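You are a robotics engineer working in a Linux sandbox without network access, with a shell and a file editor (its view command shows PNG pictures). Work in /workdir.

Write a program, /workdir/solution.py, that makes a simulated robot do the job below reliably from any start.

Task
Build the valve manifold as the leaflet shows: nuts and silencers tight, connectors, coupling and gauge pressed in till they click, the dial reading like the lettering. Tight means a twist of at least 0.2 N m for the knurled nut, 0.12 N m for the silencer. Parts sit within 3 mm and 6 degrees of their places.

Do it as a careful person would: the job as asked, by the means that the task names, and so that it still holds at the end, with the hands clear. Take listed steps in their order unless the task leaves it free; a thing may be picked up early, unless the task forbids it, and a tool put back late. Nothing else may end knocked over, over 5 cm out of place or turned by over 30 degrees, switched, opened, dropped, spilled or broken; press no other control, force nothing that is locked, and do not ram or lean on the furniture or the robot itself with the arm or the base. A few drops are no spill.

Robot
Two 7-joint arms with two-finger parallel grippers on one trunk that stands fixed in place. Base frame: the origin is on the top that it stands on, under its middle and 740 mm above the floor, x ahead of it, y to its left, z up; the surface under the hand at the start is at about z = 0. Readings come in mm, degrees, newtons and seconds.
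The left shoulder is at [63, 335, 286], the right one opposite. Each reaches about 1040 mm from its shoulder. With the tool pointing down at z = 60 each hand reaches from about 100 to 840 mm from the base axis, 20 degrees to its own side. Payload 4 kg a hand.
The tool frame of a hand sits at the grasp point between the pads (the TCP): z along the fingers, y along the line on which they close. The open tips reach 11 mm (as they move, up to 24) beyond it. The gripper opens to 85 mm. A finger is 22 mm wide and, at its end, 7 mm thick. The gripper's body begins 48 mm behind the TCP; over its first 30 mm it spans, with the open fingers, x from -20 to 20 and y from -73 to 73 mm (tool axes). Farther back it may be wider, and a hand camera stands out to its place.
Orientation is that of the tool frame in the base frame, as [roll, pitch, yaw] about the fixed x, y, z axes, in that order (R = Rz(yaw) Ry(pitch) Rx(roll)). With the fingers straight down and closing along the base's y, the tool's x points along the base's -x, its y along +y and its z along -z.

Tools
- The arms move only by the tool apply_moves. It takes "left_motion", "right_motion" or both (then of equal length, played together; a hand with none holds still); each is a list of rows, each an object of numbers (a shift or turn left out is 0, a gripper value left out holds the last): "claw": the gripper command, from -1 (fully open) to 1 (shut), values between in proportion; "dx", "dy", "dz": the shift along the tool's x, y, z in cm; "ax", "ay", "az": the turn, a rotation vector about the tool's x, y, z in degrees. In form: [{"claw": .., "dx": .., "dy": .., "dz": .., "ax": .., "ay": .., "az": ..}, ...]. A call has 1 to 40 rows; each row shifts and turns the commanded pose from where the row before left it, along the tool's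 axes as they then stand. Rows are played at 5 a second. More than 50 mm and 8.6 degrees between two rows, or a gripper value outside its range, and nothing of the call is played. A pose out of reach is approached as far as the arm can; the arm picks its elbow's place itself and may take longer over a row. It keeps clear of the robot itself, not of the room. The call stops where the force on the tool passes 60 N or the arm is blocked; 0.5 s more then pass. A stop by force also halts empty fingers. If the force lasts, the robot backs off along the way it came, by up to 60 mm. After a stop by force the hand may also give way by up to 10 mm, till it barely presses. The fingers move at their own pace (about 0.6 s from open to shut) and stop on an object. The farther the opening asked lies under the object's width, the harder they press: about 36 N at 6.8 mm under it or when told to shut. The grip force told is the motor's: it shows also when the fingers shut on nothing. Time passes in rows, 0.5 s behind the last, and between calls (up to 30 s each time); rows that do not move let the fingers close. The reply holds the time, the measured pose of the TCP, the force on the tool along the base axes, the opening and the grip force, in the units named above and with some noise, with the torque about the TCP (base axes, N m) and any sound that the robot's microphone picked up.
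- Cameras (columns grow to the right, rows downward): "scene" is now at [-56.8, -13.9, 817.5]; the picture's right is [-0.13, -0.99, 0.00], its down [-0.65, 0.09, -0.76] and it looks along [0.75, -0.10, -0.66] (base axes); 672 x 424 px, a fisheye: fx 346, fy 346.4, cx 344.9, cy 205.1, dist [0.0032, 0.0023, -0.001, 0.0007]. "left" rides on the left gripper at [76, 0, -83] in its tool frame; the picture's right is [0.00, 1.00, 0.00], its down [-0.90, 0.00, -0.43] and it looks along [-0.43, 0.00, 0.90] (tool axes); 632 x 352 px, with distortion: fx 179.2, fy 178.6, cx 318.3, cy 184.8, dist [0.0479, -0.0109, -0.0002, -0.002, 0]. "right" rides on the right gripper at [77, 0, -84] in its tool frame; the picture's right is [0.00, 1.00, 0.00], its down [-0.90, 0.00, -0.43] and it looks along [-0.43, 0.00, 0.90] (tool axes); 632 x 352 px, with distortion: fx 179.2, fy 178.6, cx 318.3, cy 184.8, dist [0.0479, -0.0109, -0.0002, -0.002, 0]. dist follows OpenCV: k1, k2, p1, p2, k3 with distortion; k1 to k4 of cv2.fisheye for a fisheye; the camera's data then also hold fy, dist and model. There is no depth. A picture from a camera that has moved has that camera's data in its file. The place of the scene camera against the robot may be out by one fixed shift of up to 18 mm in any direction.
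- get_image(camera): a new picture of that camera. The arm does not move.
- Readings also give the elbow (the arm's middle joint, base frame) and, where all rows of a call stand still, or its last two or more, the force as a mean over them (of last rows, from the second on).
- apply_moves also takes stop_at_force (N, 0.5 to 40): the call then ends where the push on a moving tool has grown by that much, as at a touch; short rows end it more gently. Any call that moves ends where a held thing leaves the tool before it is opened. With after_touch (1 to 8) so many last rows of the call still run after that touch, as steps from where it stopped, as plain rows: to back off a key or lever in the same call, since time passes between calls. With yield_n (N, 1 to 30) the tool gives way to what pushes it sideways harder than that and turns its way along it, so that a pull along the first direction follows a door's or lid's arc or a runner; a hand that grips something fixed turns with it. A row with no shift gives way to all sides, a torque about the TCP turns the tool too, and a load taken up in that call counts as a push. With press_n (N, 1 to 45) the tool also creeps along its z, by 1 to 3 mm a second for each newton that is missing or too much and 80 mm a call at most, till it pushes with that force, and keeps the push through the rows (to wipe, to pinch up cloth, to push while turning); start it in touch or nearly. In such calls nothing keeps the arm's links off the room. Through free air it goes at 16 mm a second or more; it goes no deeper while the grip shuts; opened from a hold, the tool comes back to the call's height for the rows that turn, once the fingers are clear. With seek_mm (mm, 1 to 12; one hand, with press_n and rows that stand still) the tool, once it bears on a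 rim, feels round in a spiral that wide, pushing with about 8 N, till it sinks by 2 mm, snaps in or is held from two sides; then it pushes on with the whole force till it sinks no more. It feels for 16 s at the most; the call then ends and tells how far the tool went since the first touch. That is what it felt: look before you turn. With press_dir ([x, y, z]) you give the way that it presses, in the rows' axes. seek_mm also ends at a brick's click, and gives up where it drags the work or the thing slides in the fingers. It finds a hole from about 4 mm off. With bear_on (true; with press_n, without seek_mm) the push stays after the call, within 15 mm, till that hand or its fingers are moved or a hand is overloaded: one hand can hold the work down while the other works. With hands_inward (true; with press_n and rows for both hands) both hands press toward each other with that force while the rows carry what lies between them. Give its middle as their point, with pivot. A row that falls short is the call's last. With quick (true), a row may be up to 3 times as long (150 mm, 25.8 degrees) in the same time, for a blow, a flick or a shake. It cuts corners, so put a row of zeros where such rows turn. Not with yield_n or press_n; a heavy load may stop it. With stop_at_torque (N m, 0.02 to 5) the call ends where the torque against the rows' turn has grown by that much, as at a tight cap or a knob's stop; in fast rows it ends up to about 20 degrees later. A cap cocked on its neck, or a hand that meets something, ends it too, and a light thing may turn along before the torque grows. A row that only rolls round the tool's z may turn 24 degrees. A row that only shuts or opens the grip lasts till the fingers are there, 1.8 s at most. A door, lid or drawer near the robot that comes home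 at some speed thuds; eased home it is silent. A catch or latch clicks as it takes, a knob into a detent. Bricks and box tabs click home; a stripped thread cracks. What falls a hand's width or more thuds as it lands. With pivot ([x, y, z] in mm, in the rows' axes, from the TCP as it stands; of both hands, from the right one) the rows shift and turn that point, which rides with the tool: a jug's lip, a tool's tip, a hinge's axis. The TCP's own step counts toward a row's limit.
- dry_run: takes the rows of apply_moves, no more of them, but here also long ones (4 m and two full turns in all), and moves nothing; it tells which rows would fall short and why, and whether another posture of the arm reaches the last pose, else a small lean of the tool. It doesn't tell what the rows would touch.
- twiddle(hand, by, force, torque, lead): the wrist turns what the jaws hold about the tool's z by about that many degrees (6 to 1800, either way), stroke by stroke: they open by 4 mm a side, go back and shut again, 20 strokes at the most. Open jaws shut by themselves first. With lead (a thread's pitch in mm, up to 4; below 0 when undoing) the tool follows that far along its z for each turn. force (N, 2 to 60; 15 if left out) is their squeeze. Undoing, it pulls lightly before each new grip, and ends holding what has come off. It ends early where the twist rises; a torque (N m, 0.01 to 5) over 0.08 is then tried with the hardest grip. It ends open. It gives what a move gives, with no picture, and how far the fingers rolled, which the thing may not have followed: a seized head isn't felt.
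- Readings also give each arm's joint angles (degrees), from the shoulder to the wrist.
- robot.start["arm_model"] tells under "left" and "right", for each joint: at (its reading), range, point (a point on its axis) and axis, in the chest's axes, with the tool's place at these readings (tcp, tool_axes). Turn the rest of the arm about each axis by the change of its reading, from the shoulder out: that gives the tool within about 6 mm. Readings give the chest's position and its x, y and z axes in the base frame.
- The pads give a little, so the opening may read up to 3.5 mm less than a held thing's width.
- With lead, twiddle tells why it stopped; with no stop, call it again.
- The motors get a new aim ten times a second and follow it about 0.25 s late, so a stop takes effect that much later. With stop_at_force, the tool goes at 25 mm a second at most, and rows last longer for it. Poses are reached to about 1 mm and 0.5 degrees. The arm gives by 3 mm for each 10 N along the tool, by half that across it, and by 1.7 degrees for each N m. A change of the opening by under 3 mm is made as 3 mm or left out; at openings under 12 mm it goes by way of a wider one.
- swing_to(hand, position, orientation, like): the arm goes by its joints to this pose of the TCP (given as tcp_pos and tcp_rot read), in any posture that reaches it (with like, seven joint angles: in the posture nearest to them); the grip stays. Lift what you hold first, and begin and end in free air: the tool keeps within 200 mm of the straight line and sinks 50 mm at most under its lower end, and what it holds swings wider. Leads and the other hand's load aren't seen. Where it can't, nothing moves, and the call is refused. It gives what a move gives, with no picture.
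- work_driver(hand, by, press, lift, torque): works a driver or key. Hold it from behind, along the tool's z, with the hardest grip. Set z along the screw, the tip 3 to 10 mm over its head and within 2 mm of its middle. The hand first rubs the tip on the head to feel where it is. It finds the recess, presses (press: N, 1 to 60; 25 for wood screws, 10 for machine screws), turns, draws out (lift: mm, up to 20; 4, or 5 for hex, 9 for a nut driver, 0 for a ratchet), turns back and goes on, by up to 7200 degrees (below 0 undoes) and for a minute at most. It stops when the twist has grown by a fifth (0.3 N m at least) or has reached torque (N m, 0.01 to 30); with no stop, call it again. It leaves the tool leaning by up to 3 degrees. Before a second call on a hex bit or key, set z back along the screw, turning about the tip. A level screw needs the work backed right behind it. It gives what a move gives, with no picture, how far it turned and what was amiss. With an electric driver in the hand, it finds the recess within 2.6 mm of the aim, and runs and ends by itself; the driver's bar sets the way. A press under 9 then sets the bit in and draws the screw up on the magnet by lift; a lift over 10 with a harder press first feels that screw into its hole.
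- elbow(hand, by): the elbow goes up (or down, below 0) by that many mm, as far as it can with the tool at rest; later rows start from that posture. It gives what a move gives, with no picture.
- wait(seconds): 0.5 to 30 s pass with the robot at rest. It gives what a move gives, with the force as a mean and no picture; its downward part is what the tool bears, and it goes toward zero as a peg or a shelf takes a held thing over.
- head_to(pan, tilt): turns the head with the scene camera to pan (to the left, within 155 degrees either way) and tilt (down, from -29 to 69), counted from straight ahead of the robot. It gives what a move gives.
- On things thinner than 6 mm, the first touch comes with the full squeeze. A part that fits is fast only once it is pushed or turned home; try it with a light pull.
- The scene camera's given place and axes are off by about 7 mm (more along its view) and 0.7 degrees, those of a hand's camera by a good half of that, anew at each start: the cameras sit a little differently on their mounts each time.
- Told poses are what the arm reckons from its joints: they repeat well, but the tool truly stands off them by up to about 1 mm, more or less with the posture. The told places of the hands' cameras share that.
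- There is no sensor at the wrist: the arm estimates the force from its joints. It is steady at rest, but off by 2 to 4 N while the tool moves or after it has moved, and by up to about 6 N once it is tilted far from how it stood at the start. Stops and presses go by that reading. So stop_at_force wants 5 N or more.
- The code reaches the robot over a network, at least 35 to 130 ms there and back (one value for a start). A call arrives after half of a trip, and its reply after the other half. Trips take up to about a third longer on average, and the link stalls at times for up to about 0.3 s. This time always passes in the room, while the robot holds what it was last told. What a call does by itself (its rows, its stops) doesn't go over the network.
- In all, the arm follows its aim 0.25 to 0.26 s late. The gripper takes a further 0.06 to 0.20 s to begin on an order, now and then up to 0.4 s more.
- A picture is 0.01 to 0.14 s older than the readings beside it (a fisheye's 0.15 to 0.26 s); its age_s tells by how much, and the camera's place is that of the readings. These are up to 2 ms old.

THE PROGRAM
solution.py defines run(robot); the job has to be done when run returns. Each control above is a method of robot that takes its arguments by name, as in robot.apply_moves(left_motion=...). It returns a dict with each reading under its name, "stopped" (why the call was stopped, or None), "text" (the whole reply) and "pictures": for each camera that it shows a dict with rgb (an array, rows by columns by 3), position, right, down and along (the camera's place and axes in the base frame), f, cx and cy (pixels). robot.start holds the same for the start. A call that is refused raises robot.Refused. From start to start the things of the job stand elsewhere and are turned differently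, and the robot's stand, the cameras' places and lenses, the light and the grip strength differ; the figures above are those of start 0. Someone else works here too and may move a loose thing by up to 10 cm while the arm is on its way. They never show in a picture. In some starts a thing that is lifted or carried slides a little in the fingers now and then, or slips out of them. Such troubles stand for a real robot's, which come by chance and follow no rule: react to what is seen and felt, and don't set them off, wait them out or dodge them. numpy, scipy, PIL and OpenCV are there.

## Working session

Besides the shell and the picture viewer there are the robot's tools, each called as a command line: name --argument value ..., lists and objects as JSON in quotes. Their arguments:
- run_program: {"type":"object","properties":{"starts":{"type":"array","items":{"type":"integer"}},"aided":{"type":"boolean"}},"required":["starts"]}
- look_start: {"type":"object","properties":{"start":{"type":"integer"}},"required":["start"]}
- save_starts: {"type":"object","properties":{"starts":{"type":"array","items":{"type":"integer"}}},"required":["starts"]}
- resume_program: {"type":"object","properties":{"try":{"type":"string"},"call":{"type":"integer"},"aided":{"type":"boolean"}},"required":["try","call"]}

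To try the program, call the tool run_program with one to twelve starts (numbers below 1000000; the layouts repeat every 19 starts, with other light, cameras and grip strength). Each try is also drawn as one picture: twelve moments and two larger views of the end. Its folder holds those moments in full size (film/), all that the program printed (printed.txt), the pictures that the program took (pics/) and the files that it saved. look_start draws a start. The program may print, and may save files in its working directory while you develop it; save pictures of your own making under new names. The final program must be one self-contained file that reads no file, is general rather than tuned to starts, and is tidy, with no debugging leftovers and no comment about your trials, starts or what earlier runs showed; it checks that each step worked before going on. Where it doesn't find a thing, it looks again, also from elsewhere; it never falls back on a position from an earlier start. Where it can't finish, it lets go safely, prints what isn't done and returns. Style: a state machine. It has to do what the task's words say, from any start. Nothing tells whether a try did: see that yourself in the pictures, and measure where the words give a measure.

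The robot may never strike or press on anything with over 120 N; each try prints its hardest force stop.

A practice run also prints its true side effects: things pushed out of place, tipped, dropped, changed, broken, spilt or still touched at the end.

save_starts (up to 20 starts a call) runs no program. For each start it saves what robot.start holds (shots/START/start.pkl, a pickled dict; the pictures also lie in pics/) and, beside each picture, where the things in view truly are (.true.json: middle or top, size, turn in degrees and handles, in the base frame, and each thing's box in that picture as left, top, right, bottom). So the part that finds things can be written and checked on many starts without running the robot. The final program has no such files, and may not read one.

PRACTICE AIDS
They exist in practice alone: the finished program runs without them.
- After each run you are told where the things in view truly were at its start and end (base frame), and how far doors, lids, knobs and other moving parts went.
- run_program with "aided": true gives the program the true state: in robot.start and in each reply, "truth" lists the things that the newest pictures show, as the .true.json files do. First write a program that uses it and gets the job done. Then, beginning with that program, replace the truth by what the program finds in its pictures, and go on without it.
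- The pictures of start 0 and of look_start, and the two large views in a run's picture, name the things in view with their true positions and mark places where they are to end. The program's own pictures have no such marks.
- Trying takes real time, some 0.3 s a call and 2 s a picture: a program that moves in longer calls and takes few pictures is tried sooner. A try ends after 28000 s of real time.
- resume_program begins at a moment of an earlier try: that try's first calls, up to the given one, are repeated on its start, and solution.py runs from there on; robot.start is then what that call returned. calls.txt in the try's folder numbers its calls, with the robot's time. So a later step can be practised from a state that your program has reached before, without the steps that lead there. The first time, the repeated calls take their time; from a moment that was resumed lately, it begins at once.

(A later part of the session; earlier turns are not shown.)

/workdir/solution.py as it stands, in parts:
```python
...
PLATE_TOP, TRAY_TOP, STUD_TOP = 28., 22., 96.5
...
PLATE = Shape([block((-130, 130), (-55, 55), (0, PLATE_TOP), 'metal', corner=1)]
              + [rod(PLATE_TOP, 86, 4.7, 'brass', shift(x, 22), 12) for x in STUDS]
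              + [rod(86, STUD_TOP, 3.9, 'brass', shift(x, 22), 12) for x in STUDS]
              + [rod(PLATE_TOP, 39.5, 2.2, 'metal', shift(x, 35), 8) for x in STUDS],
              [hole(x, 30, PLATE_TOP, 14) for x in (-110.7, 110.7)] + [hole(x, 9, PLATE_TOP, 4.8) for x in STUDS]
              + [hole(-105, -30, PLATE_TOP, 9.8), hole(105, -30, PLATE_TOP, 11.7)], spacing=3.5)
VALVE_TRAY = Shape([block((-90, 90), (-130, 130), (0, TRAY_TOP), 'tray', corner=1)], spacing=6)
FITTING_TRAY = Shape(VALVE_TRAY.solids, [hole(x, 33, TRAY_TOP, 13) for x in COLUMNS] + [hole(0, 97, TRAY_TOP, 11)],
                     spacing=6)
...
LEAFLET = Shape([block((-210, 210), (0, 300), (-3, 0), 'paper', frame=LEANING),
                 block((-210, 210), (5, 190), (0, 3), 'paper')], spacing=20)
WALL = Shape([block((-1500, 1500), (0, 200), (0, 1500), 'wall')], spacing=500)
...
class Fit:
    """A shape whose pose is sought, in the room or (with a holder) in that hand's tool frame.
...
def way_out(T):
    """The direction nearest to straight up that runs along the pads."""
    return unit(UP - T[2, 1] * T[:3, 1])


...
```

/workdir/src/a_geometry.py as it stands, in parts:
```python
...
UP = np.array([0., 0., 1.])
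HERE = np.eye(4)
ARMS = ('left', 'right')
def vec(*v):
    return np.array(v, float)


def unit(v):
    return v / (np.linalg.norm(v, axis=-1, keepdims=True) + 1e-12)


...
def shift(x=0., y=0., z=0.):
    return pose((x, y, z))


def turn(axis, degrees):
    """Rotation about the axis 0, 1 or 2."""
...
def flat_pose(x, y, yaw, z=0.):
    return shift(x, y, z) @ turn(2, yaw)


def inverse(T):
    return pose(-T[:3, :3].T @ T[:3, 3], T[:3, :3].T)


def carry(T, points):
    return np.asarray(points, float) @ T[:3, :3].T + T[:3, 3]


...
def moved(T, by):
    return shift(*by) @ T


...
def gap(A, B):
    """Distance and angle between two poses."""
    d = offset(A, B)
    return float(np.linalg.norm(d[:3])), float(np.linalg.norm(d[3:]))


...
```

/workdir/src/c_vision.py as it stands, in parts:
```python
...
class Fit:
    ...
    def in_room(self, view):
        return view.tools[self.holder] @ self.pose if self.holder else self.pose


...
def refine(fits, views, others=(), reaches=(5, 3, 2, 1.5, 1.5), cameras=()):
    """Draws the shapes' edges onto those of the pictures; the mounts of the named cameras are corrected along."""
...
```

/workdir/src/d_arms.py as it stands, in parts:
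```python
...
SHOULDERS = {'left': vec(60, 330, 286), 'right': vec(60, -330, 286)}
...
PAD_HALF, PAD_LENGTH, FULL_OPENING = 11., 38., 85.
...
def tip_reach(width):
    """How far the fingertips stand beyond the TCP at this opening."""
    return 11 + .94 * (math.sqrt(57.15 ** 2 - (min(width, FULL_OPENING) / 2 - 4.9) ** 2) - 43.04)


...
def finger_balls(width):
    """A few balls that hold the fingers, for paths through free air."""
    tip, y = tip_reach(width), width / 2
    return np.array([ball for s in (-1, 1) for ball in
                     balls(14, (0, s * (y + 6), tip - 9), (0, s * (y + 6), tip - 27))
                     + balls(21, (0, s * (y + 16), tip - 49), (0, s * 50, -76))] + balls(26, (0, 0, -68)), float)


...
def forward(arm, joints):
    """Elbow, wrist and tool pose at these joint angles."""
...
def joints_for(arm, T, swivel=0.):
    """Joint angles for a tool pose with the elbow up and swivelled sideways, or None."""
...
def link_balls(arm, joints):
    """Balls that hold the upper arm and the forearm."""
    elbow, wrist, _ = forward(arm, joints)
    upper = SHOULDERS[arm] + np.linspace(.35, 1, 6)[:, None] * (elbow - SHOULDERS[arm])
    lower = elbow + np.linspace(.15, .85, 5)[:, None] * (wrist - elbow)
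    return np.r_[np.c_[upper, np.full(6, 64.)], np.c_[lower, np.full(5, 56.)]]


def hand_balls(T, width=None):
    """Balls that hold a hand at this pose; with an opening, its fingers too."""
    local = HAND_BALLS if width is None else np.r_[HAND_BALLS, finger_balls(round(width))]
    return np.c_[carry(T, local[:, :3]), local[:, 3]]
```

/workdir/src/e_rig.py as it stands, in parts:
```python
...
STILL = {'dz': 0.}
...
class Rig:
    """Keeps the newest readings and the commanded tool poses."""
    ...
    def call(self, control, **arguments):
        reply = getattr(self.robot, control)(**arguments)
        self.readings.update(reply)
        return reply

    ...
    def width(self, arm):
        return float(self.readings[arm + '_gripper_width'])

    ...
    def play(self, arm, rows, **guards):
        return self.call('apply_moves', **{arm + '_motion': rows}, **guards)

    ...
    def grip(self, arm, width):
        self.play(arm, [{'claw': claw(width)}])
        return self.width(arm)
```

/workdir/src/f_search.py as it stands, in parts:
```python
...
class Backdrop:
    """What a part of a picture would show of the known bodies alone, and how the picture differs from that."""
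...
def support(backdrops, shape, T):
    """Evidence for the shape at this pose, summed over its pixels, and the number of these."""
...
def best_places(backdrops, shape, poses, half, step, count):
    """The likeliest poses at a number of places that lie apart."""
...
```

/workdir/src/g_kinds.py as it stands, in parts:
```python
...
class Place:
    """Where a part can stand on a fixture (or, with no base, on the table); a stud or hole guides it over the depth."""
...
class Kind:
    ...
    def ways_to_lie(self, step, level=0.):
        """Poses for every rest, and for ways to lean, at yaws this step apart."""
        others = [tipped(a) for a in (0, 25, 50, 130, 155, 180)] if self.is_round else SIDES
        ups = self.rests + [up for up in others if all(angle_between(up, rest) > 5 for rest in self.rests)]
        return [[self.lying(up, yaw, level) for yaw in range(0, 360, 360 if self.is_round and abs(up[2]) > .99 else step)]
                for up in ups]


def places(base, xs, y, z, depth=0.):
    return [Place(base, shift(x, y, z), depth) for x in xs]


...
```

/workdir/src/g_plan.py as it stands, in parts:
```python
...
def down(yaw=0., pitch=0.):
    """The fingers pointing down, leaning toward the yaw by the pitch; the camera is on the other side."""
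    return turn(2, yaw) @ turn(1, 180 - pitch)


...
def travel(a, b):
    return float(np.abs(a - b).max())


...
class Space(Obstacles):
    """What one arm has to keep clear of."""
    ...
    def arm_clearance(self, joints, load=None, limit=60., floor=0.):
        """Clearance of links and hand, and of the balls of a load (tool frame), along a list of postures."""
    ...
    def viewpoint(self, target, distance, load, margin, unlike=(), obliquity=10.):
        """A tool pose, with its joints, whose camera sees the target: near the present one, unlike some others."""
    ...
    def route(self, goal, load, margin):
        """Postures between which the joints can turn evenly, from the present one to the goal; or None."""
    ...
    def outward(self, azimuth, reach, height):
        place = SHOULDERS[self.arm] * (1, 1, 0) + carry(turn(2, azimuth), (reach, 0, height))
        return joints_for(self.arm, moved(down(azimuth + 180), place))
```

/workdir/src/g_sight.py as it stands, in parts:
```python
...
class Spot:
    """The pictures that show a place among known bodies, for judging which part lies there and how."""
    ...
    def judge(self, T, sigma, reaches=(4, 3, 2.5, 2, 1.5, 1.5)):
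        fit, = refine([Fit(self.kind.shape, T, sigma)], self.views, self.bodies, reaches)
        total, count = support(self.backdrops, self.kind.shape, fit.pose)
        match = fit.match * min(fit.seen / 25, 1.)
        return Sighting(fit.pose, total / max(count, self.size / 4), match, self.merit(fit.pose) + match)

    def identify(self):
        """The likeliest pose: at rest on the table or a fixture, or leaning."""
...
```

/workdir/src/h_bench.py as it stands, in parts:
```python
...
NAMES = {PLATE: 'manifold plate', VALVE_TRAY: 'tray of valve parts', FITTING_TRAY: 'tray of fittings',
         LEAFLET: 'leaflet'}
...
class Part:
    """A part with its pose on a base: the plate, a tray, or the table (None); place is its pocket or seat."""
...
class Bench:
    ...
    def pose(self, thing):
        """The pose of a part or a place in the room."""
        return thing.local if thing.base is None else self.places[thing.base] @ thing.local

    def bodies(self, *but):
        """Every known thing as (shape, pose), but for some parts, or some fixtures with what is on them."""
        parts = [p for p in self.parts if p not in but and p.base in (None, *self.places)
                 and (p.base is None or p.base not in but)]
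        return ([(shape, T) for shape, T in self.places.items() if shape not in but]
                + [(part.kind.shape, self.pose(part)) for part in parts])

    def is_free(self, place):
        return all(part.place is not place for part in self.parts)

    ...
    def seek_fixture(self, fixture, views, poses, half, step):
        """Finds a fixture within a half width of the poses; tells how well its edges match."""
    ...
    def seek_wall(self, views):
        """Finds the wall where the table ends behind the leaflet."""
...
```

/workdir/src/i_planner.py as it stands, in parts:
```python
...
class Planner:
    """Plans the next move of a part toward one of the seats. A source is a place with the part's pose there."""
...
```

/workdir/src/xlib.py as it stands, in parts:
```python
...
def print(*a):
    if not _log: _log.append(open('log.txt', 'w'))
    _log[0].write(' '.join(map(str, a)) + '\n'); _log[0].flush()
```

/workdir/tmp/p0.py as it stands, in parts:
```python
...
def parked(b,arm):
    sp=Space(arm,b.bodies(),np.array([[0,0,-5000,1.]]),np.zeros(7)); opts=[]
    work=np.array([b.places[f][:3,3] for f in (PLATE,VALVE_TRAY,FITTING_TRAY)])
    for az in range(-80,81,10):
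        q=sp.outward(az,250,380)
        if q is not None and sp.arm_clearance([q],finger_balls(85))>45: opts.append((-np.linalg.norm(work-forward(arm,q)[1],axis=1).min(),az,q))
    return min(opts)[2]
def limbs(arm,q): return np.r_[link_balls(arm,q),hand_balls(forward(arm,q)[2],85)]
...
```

```bash
cd /workdir; cat > src/j_pilot.py <<'E'


# ---------------------------------------------------------------------------
# Moving the acting arm
# ---------------------------------------------------------------------------

class Setback(Exception):
    """A step hasn't worked."""


def other(arm):
    return ARMS[1 - ARMS.index(arm)]


class Pilot:
    """Takes the acting arm about while the other one waits out of the way."""

    def __init__(self, rig, bench):
        self.rig, self.bench, self.arm = rig, bench, ARMS[0]
        self.margin, self.refused, self.way_out, self.hold = 50., [], [], None

    @property
    def tool(self):
        return self.rig.tool(self.arm)

    def load(self, arm):
        return self.hold.load() if self.hold and arm == self.arm else finger_balls(round(self.rig.width(arm)))

    def space(self, arm, *but):
        """The space of an arm as things stand."""
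        return Space(arm, self.bench.bodies(*but), self.rig.limbs(other(arm)), self.rig.joints(arm), self.refused)

    def spaces(self, *but):
        """The acting arm's space, and that of the other one once the acting arm is parked."""
        spaces = {arm: self.space(arm, *but) for arm in (self.arm, other(self.arm))}
        for joints in self.parking(self.arm)[:1]:
            hand = hand_balls(forward(self.arm, joints)[2], FULL_OPENING)
            spaces[other(self.arm)].other_arm = np.r_[link_balls(self.arm, joints), hand]
        return spaces

    def parking(self, arm):
        """Postures near the shoulder, those farthest from the work first."""
        space = self.space(arm)
        work = np.array([self.bench.places[fixture][:3, 3] for fixture in WORK])
        postures = [space.outward(azimuth, 250, 380) for azimuth in range(-80, 81, 10)]
        postures = [q for q in postures if q is not None and space.arm_clearance([q], finger_balls(85)) > 45]
        return sorted(postures, key=lambda q: -np.linalg.norm(work - forward(arm, q)[1], axis=1).min())

    def park(self, arm):
        for joints in self.parking(arm):
            if travel(joints, self.rig.joints(arm)) < 12:
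                return
            if self.space(arm).route(joints, self.load(arm), self.margin):
                return self.go(forward(arm, joints)[2], joints, arm)

    def go(self, T, joints, arm=None):
        """Through free air to a tool pose in a given posture."""
        arm = arm or self.arm
        stations = self.space(arm).route(joints, self.load(arm), self.margin)
        try:
            if stations is None:
                raise Setback('there is no free way')
            for q in stations:
                self.swing(arm, T if q is stations[-1] else forward(arm, q)[2], q)
        except self.rig.robot.Refused as refusal:
            stations = None
            raise Setback(str(refusal)) from refusal
        finally:
            self.refused += [(arm, T)] * (stations is None)

    def swing(self, arm, T, joints):
        """A swing that is refused is tried in halves."""
        start = self.rig.joints(arm)
        try:
            if not self.rig.swing(arm, T, joints):
                raise Setback(self.rig.readings['stopped'])
        except self.rig.robot.Refused:
            if travel(start, joints) < 30:
                raise
            self.swing(arm, forward(arm, (start + joints) / 2)[2], (start + joints) / 2)
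            self.swing(arm, T, joints)

    def straight(self, T, step=25., **guards):
        if not self.rig.move(self.arm, T, step, **guards):
            raise Setback(self.rig.readings['stopped'])

    def feel(self, T, force=7.):
        """Straight toward a pose until the hand touches something; tells how far short it has stopped."""
        direction = unit((T - self.rig.aims[self.arm])[:3, 3])
        self.rig.move(self.arm, T, 4., stop_at_force=force)
        return (T - self.tool)[:3, 3] @ direction

    def true_to(self, T):
        """The aim that brings the tool to this pose, given by how much it misses its present aim."""
        return moved(T, np.clip((self.rig.aims[self.arm] - self.tool)[:3, 3], -1.5, 1.5))

    def press(self, rows, force, **options):
        """Plays rows while the tool pushes straight down."""
        reply = self.rig.play(self.arm, rows, press_n=force, press_dir=(-self.tool[2, :3]).tolist(), **options)
        self.rig.aims[self.arm] = self.tool
        return reply

    def withdraw(self):
        while self.way_out:
            self.straight(self.way_out.pop(0))

    def look(self):
        self.rig.play(self.arm, [STILL])
        return self.rig.look(self.arm)

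    def look_at(self, target, distance, unlike=(), obliquity=10.):
        """A view of the target from a place unlike those of some other views; None if there is no such place."""
        for _ in range(3):
            point = self.space(self.arm).viewpoint(target, distance, self.load(self.arm), self.margin,
                                                   [view.tools[view.camera] for view in unlike], obliquity)
            if point is None:
                break
            known = len(self.refused)
            try:
                self.go(*point)
                return self.look()
            except Setback:
                if len(self.refused) == known:
                    raise
        return None

    def look_round(self, targets, distance, obliquity=25.):
        """Views of the targets, each from another side."""
        views = []
        for target in targets:
            views += filter(None, [self.look_at(target, distance, views[-3:], obliquity)])
        return views
E
cat > src/k_scout.py <<'E'


# ---------------------------------------------------------------------------
# Keeping the bench up to date
# ---------------------------------------------------------------------------

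HEAD_POSES = ((-40, 62), (5, 65), (45, 58))
GOOD_MATCH, FAIR_MATCH = .72, .45


class Scout:
    def __init__(self, pilot):
        self.pilot, self.rig, self.bench, self.calibrated = pilot, pilot.rig, pilot.bench, set()

    def overview(self, fixtures, pan=0.):
        """Finds fixtures anywhere on the table with the head's camera."""
        views, poses = [], [flat_pose(400, 100, yaw) for yaw in range(-180, 180, 6)]
        for turned_by, tilted_by in HEAD_POSES:
            self.rig.call('head_to', pan=turned_by + pan, tilt=tilted_by)
            self.rig.call('wait', seconds=.5)
            views.append(self.rig.look('scene'))
        for fixture in fixtures:
            if self.bench.seek_fixture(fixture, views, poses, (450, 750), 10) < .3:
                raise Setback(f'the {NAMES[fixture]} is not in sight')
        return views

    def use(self, arm):
        """Makes an arm the acting one; gives the views that its camera's calibration has taken."""
        if arm != self.pilot.arm or not self.calibrated:
            self.pilot.park(other(arm))
            self.pilot.arm = arm
        return [] if arm in self.calibrated else self.calibrate()

    def calibrate(self):
        pilot, bench, views = self.pilot, self.bench, []
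        self.rig.grip(pilot.arm, FULL_OPENING)
        for x, distance, obliquity in ((0, 300, 10), (-70, 240, 30), (70, 240, 10), (0, 240, 30),
                                       (40, 270, 20), (-40, 270, 5)):
            target = carry(bench.places[PLATE], (x, 0, PLATE_TOP))
            views += filter(None, [pilot.look_at(target, distance, views, obliquity)])
            if len(views) == 1:
                yaws = [a + b for a in (0, 180) for b in range(-9, 10, 3)]
                bench.seek_fixture(PLATE, views, [bench.places[PLATE] @ turn(2, yaw) for yaw in yaws], 110, 5)
            if len(views) >= 4 and bench.calibrate(views) > GOOD_MATCH:
                self.calibrated.add(pilot.arm)
                return views
        self.rig.mounts[pilot.arm] = HERE
        raise Setback('the pictures of the plate disagree')

    def track(self, fixture, views):
        """Fits a fixture anew; if it fits badly, it is sought all about its old place."""
        bench, before = self.bench, self.bench.places[fixture]
        match, near = bench.refit(fixture, views), bench.places[fixture]
        if match < GOOD_MATCH or gap(before, near)[0] > 3:
            poses = [before @ turn(2, yaw) for yaw in range(-35, 36, 5)]
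            bench.seek_fixture(fixture, views[-1:], poses, 120, 5)
            wide = bench.refit(fixture, views[-1:])
            if wide < match + .03:
                bench.places[fixture] = near
            match = max(match, wide)
        if match < FAIR_MATCH:
            bench.places[fixture] = before
        return match >= FAIR_MATCH

    def find_again(self, fixture):
        """Looks for a fixture from farther off, and then over the whole table."""
        for attempt in range(2):
            views = self.pilot.look_round([self.bench.places[fixture][:3, 3]], 330, 10)
            if views and self.track(fixture, views):
                return
            if not attempt:
                self.pilot.park(self.pilot.arm)
                self.overview([fixture])
        raise Setback(f'the {NAMES[fixture]} is not in sight')

    def spot(self, kind, T, views, *but):
        return Spot(kind, carry(T, kind.shape.middle), views, self.bench.bodies(*but))

    def standing(self, kind, place, T, views, *but):
        """The best sighting of a part on a place's stud or in its hole, at any height; None if it isn't there."""
        spot = self.spot(kind, T, views, *but)
        heights = np.arange(0, min(place.depth, 16) + 1, 4) if place in kind.seats else [0]
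        sightings = [spot.judge(moved(T, height * UP), (.7, .7, 1.5, 1, 1, 2)) for height in heights if spot.views]
        sightings = [(s.score - .04 * height, height, s) for s, height in zip(sightings, heights) if s.is_sure]
        return max(sightings)[2] if sightings else None

    def take_stock(self, views, centre, half, seats=()):
        """Adds the missing parts that the views show: in pockets, on some seats, or lying about the centre."""
        bench = self.bench
        for kind in bench.missing():
            for place in kind.pockets + [seat for seat in seats if seat in kind.seats]:
                if kind in bench.missing() and bench.is_free(place):
                    sighting = self.standing(kind, place, bench.pose(place), views)
                    if sighting:
                        bench.add(kind, sighting.pose, place)
        areas = [(centre * (1, 1, 0), half)]
        areas += [(bench.places[f][:3, 3] + f.solids[0].corners[:, 2].max() * UP, min(half + 40, 150)) for f in WORK
                  if f.distance(carry(inverse(bench.places[f]), centre[None]))[0] < half]
        for middle, reach in areas:
            self.find_loose(views, centre * (1, 1, 0) + middle * UP if reach > half else middle, reach)

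    def find_loose(self, views, centre, half):
        bench, found = self.bench, []
        backdrops = [Backdrop(view, bench.bodies()) for view in views if bench.missing()]
        for kind in dict.fromkeys(bench.missing()):
            poses = [moved(T, centre) for poses in kind.ways_to_lie(45) for T in poses]
            for T in best_places(backdrops, kind.shape, poses, half, 4, bench.missing().count(kind) + 2):
                spot = self.spot(kind, T, views)
                found += [(spot.identify(), kind)] if spot.views else []
        taken = []
        for sighting, kind in sorted(found, key=lambda pair: -pair[0].merit):
            middle = carry(sighting.pose, kind.shape.middle)
            if (sighting.is_sure and sighting.merit > .3 and kind in bench.missing()
                    and all(np.linalg.norm(middle - point) > 22 for point in taken)):
                taken.append(middle)
                bench.add(kind, sighting.pose)

    def locate(self, part):
        """A close look at a loose part from two sides."""
        bench, middle = self.bench, carry(self.bench.pose(part), part.kind.shape.middle)
        self.rig.grip(self.pilot.arm, FULL_OPENING)
        views = self.pilot.look_round([middle] * 2, 220)
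        if not views:
            raise Setback(f'there is no view of the {part.kind.name}')
        for fixture in WORK:
            if fixture.distance(carry(inverse(bench.places[fixture]), middle[None]))[0] < 60:
                self.track(fixture, views)
        bench.parts.remove(part)
        known = list(bench.parts)
        self.take_stock(views, middle, 36)
        found = [p for p in bench.parts if p not in known and p.kind is part.kind]
        for new in found:
            new.seen_by = part.seen_by | {self.pilot.arm}
        if not found:
            bench.last_seen = middle

    def search(self, kind, seats):
        """Looks where a part was last seen, at the fixtures, and then all over the table, until one is found."""
        bench, count = self.bench, self.bench.missing().count(kind)
        first = bench.places[kind.pockets[0].base][:3, 3] if bench.last_seen is None else bench.last_seen * (1, 1, 0)
        grid = [vec(x, y, 0) for x in (60, 260, 460, 660) for y in range(-700, 800, 200)]
        grid = [point for point in grid if carry(inverse(bench.places[WALL]), point)[1] < -40]
        targets = [first] + sorted([bench.places[f][:3, 3] for f in WORK] + grid,
                                   key=lambda point: np.linalg.norm(point - first))
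        for target in targets:
            reaches = {arm: np.linalg.norm(target - SHOULDERS[arm]) - 200 * (arm == self.pilot.arm) for arm in ARMS}
            self.use(min(ARMS, key=reaches.get))
            self.rig.grip(self.pilot.arm, FULL_OPENING)
            views = self.pilot.look_round([target] * 2, 280, 15)
            for fixture in WORK if views else []:
                if np.linalg.norm(bench.places[fixture][:3, 3] - target) < 220:
                    self.track(fixture, views)
            if views:
                self.take_stock(views, target, 170, seats)
            if bench.missing().count(kind) < count:
                bench.last_seen = None
                return True
        return False

    def measure_hold(self, view, slack):
        """Corrects the hold by a view of the part between the pads; tells whether the part was made out."""
        hold, arm = self.pilot.hold, self.pilot.arm
        held, fall = inverse(hold.tool), unit(-view.tools[arm][2, :3] * (1, 0, 1))
        pivot = shift(z=tip_reach(hold.width) - 6)

        def fitted(T, sigma):
            fit, = refine([Fit(hold.shape, T, sigma, arm)], [view], (), (4, 3, 2, 2, 1.5, 1.5))
            colour, count = support([backdrop], hold.shape, fit.in_room(view))
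            return fit.match + .1 * colour / max(count, 1.), fit

        backdrop = Backdrop(view, self.bench.bodies(), carry(view.tools[arm] @ held, 60 * CUBE))
        merit, fit = fitted(held, (1.2, 1.2, .6, .4, slack, .4))
        turns = (0,) if merit > .8 else (0, -12, 12, -30, 30)
        starts = [moved(pivot @ turn(1, a) @ inverse(pivot) @ held, by * fall) for a in turns for by in (0, 4, 8, 13)]
        best, slid = max((fitted(T, (2.5, 1.2, 2.5, .4, 6, .4)) for T in starts), key=lambda pair: pair[0])
        distance, angle = gap(fit.pose, slid.pose)
        if best > merit + .06 and (distance > 1.8 or angle > 4):
            merit, fit = best, slid
        view.load = [(hold.shape, fit.in_room(view))]
        return fit.pose if merit > .35 else None
E
cat > src/l_job.py <<'E'


# ---------------------------------------------------------------------------
# The job: a state machine in which every state returns the next one
# ---------------------------------------------------------------------------

CLEAR_POSES = {'left': moved(down(20), (130, 540, 360)), 'right': moved(down(180), (270, -260, 360))}
EFFORT_PER_SEAT, PRESS_FORCE = 14, 28.


class Job:
    def __init__(self, robot):
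        self.rig, self.bench = Rig(robot), Bench()
        self.pilot = Pilot(self.rig, self.bench)
        self.scout = Scout(self.pilot)
        self.effort = collections.Counter()
        self.kind = self.part = self.move = self.hold = self.landing = self.doubt = None
        self.is_surveyed, self.attempts, self.checks, self.views = False, 0, 0, []

    def run(self):
        state = self.survey
        while state:
            try:
                state = state()
            except (Setback, self.rig.robot.Refused) as trouble:
                print(f'{state.__name__}: {trouble}')
                self.effort[self.kind] += 1
                state = None if state == self.finish else self.recover
        for kind in KINDS:
            if self.bench.open_seats(kind):
                print(f'Not done: {len(self.bench.open_seats(kind))} x {kind.name}')

    @property
    def arm(self):
        return self.pilot.arm

    # Getting to know the bench

    def survey(self):
        """Takes the arms out of the picture and finds the fixtures with the head's camera."""
        rig, bench = self.rig, self.bench
        for arm, T in CLEAR_POSES.items():
            T = moved(T, (0, 40 * self.effort[None], 0))
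            rig.move(arm, moved(rig.aims[arm], (370 - rig.aims[arm][2, 3]) * UP))
            rig.swing(arm, T, joints_for(arm, T))
        bench.places, bench.parts = {}, [Part(kind, place.base, place.local, place)
                                         for kind in (SEALS, BODIES, COILS, NUTS) for place in kind.pockets]
        bench.seek_wall(self.scout.overview((LEAFLET, VALVE_TRAY, PLATE, FITTING_TRAY), 7. * self.effort[None]))
        return self.inspect

    def inspect(self):
        """Takes a closer look at the fixtures and finds the fittings."""
        bench, pilot = self.bench, self.pilot
        work = np.array([bench.places[fixture][:3, 3] for fixture in (PLATE, FITTING_TRAY)])
        views = self.scout.use(min(ARMS, key=lambda arm: np.linalg.norm(work - SHOULDERS[arm], axis=1).max()))
        for k, corner in enumerate(((-70, -110, 0), (-70, 110, 0), (70, 110, 0), (70, -110, 0))):
            views += filter(None, [pilot.look_at(carry(bench.places[FITTING_TRAY], corner), 300)])
            if k in (0, 3) and not self.scout.track(FITTING_TRAY, views[-1 - k:]) and k:
                raise Setback(f'the {NAMES[FITTING_TRAY]} is not in sight')
        for fixture in (LEAFLET, VALVE_TRAY):
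            before = bench.places[fixture]
            if bench.seek_fixture(fixture, views, [before @ turn(2, a) for a in range(-6, 7, 3)], 60, 6) < FAIR_MATCH:
                bench.places[fixture] = before
            elif fixture is LEAFLET:
                bench.places[WALL] = bench.places[LEAFLET] @ inverse(before) @ bench.places[WALL]
        self.scout.take_stock(views, bench.places[FITTING_TRAY][:3, 3], 260)
        pilot.margin, self.is_surveyed = 18., True
        return self.choose

    # Deciding

    def choose(self):
        """Picks the leaflet's next step, a part for it and a move for that part."""
        bench = self.bench
        self.kind = kind = next((kind for kind in KINDS if bench.open_seats(kind)), None)
        if kind is None:
            return self.check_all
        self.effort[kind] += 1
        if self.effort[kind] > EFFORT_PER_SEAT * len(kind.seats):
            return self.finish
        seats = bench.open_seats(kind)
        parts = [part for part in bench.parts if part.kind is kind and not part.is_home]
        stages, self.move = STAGES, None
        for part in [part for part in parts if part.place in seats][:1]:
            parts, seats = [part], [part.place]
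            stages = (Planner.in_place,) if kind.thread and part.is_upright else STAGES
        for stage, part in itertools.product(stages, parts):
            if part is parts[0] and self.move:
                break
            planner = Planner(bench, self.pilot.spaces(part), kind, seats)
            move = planner.best(stage, [(part.place or Place(part.base, part.local), bench.pose(part))],
                                self.move.cost if self.move else np.inf)
            if move:
                self.part, self.move = part, move
        if not self.move:
            return self.search if kind in bench.missing() else self.look_again
        bench.set_pose(self.part, self.part.local, self.move.take.pose) if False else None
        self.hold = self.move.take.hold
        self.adopt(self.move.put)
        return self.approach

    def adopt(self, put):
        self.move.put, self.landing = put, inverse(self.bench.pose(put.place)) @ put.pose
E
echo
```

```text
(no output)
```

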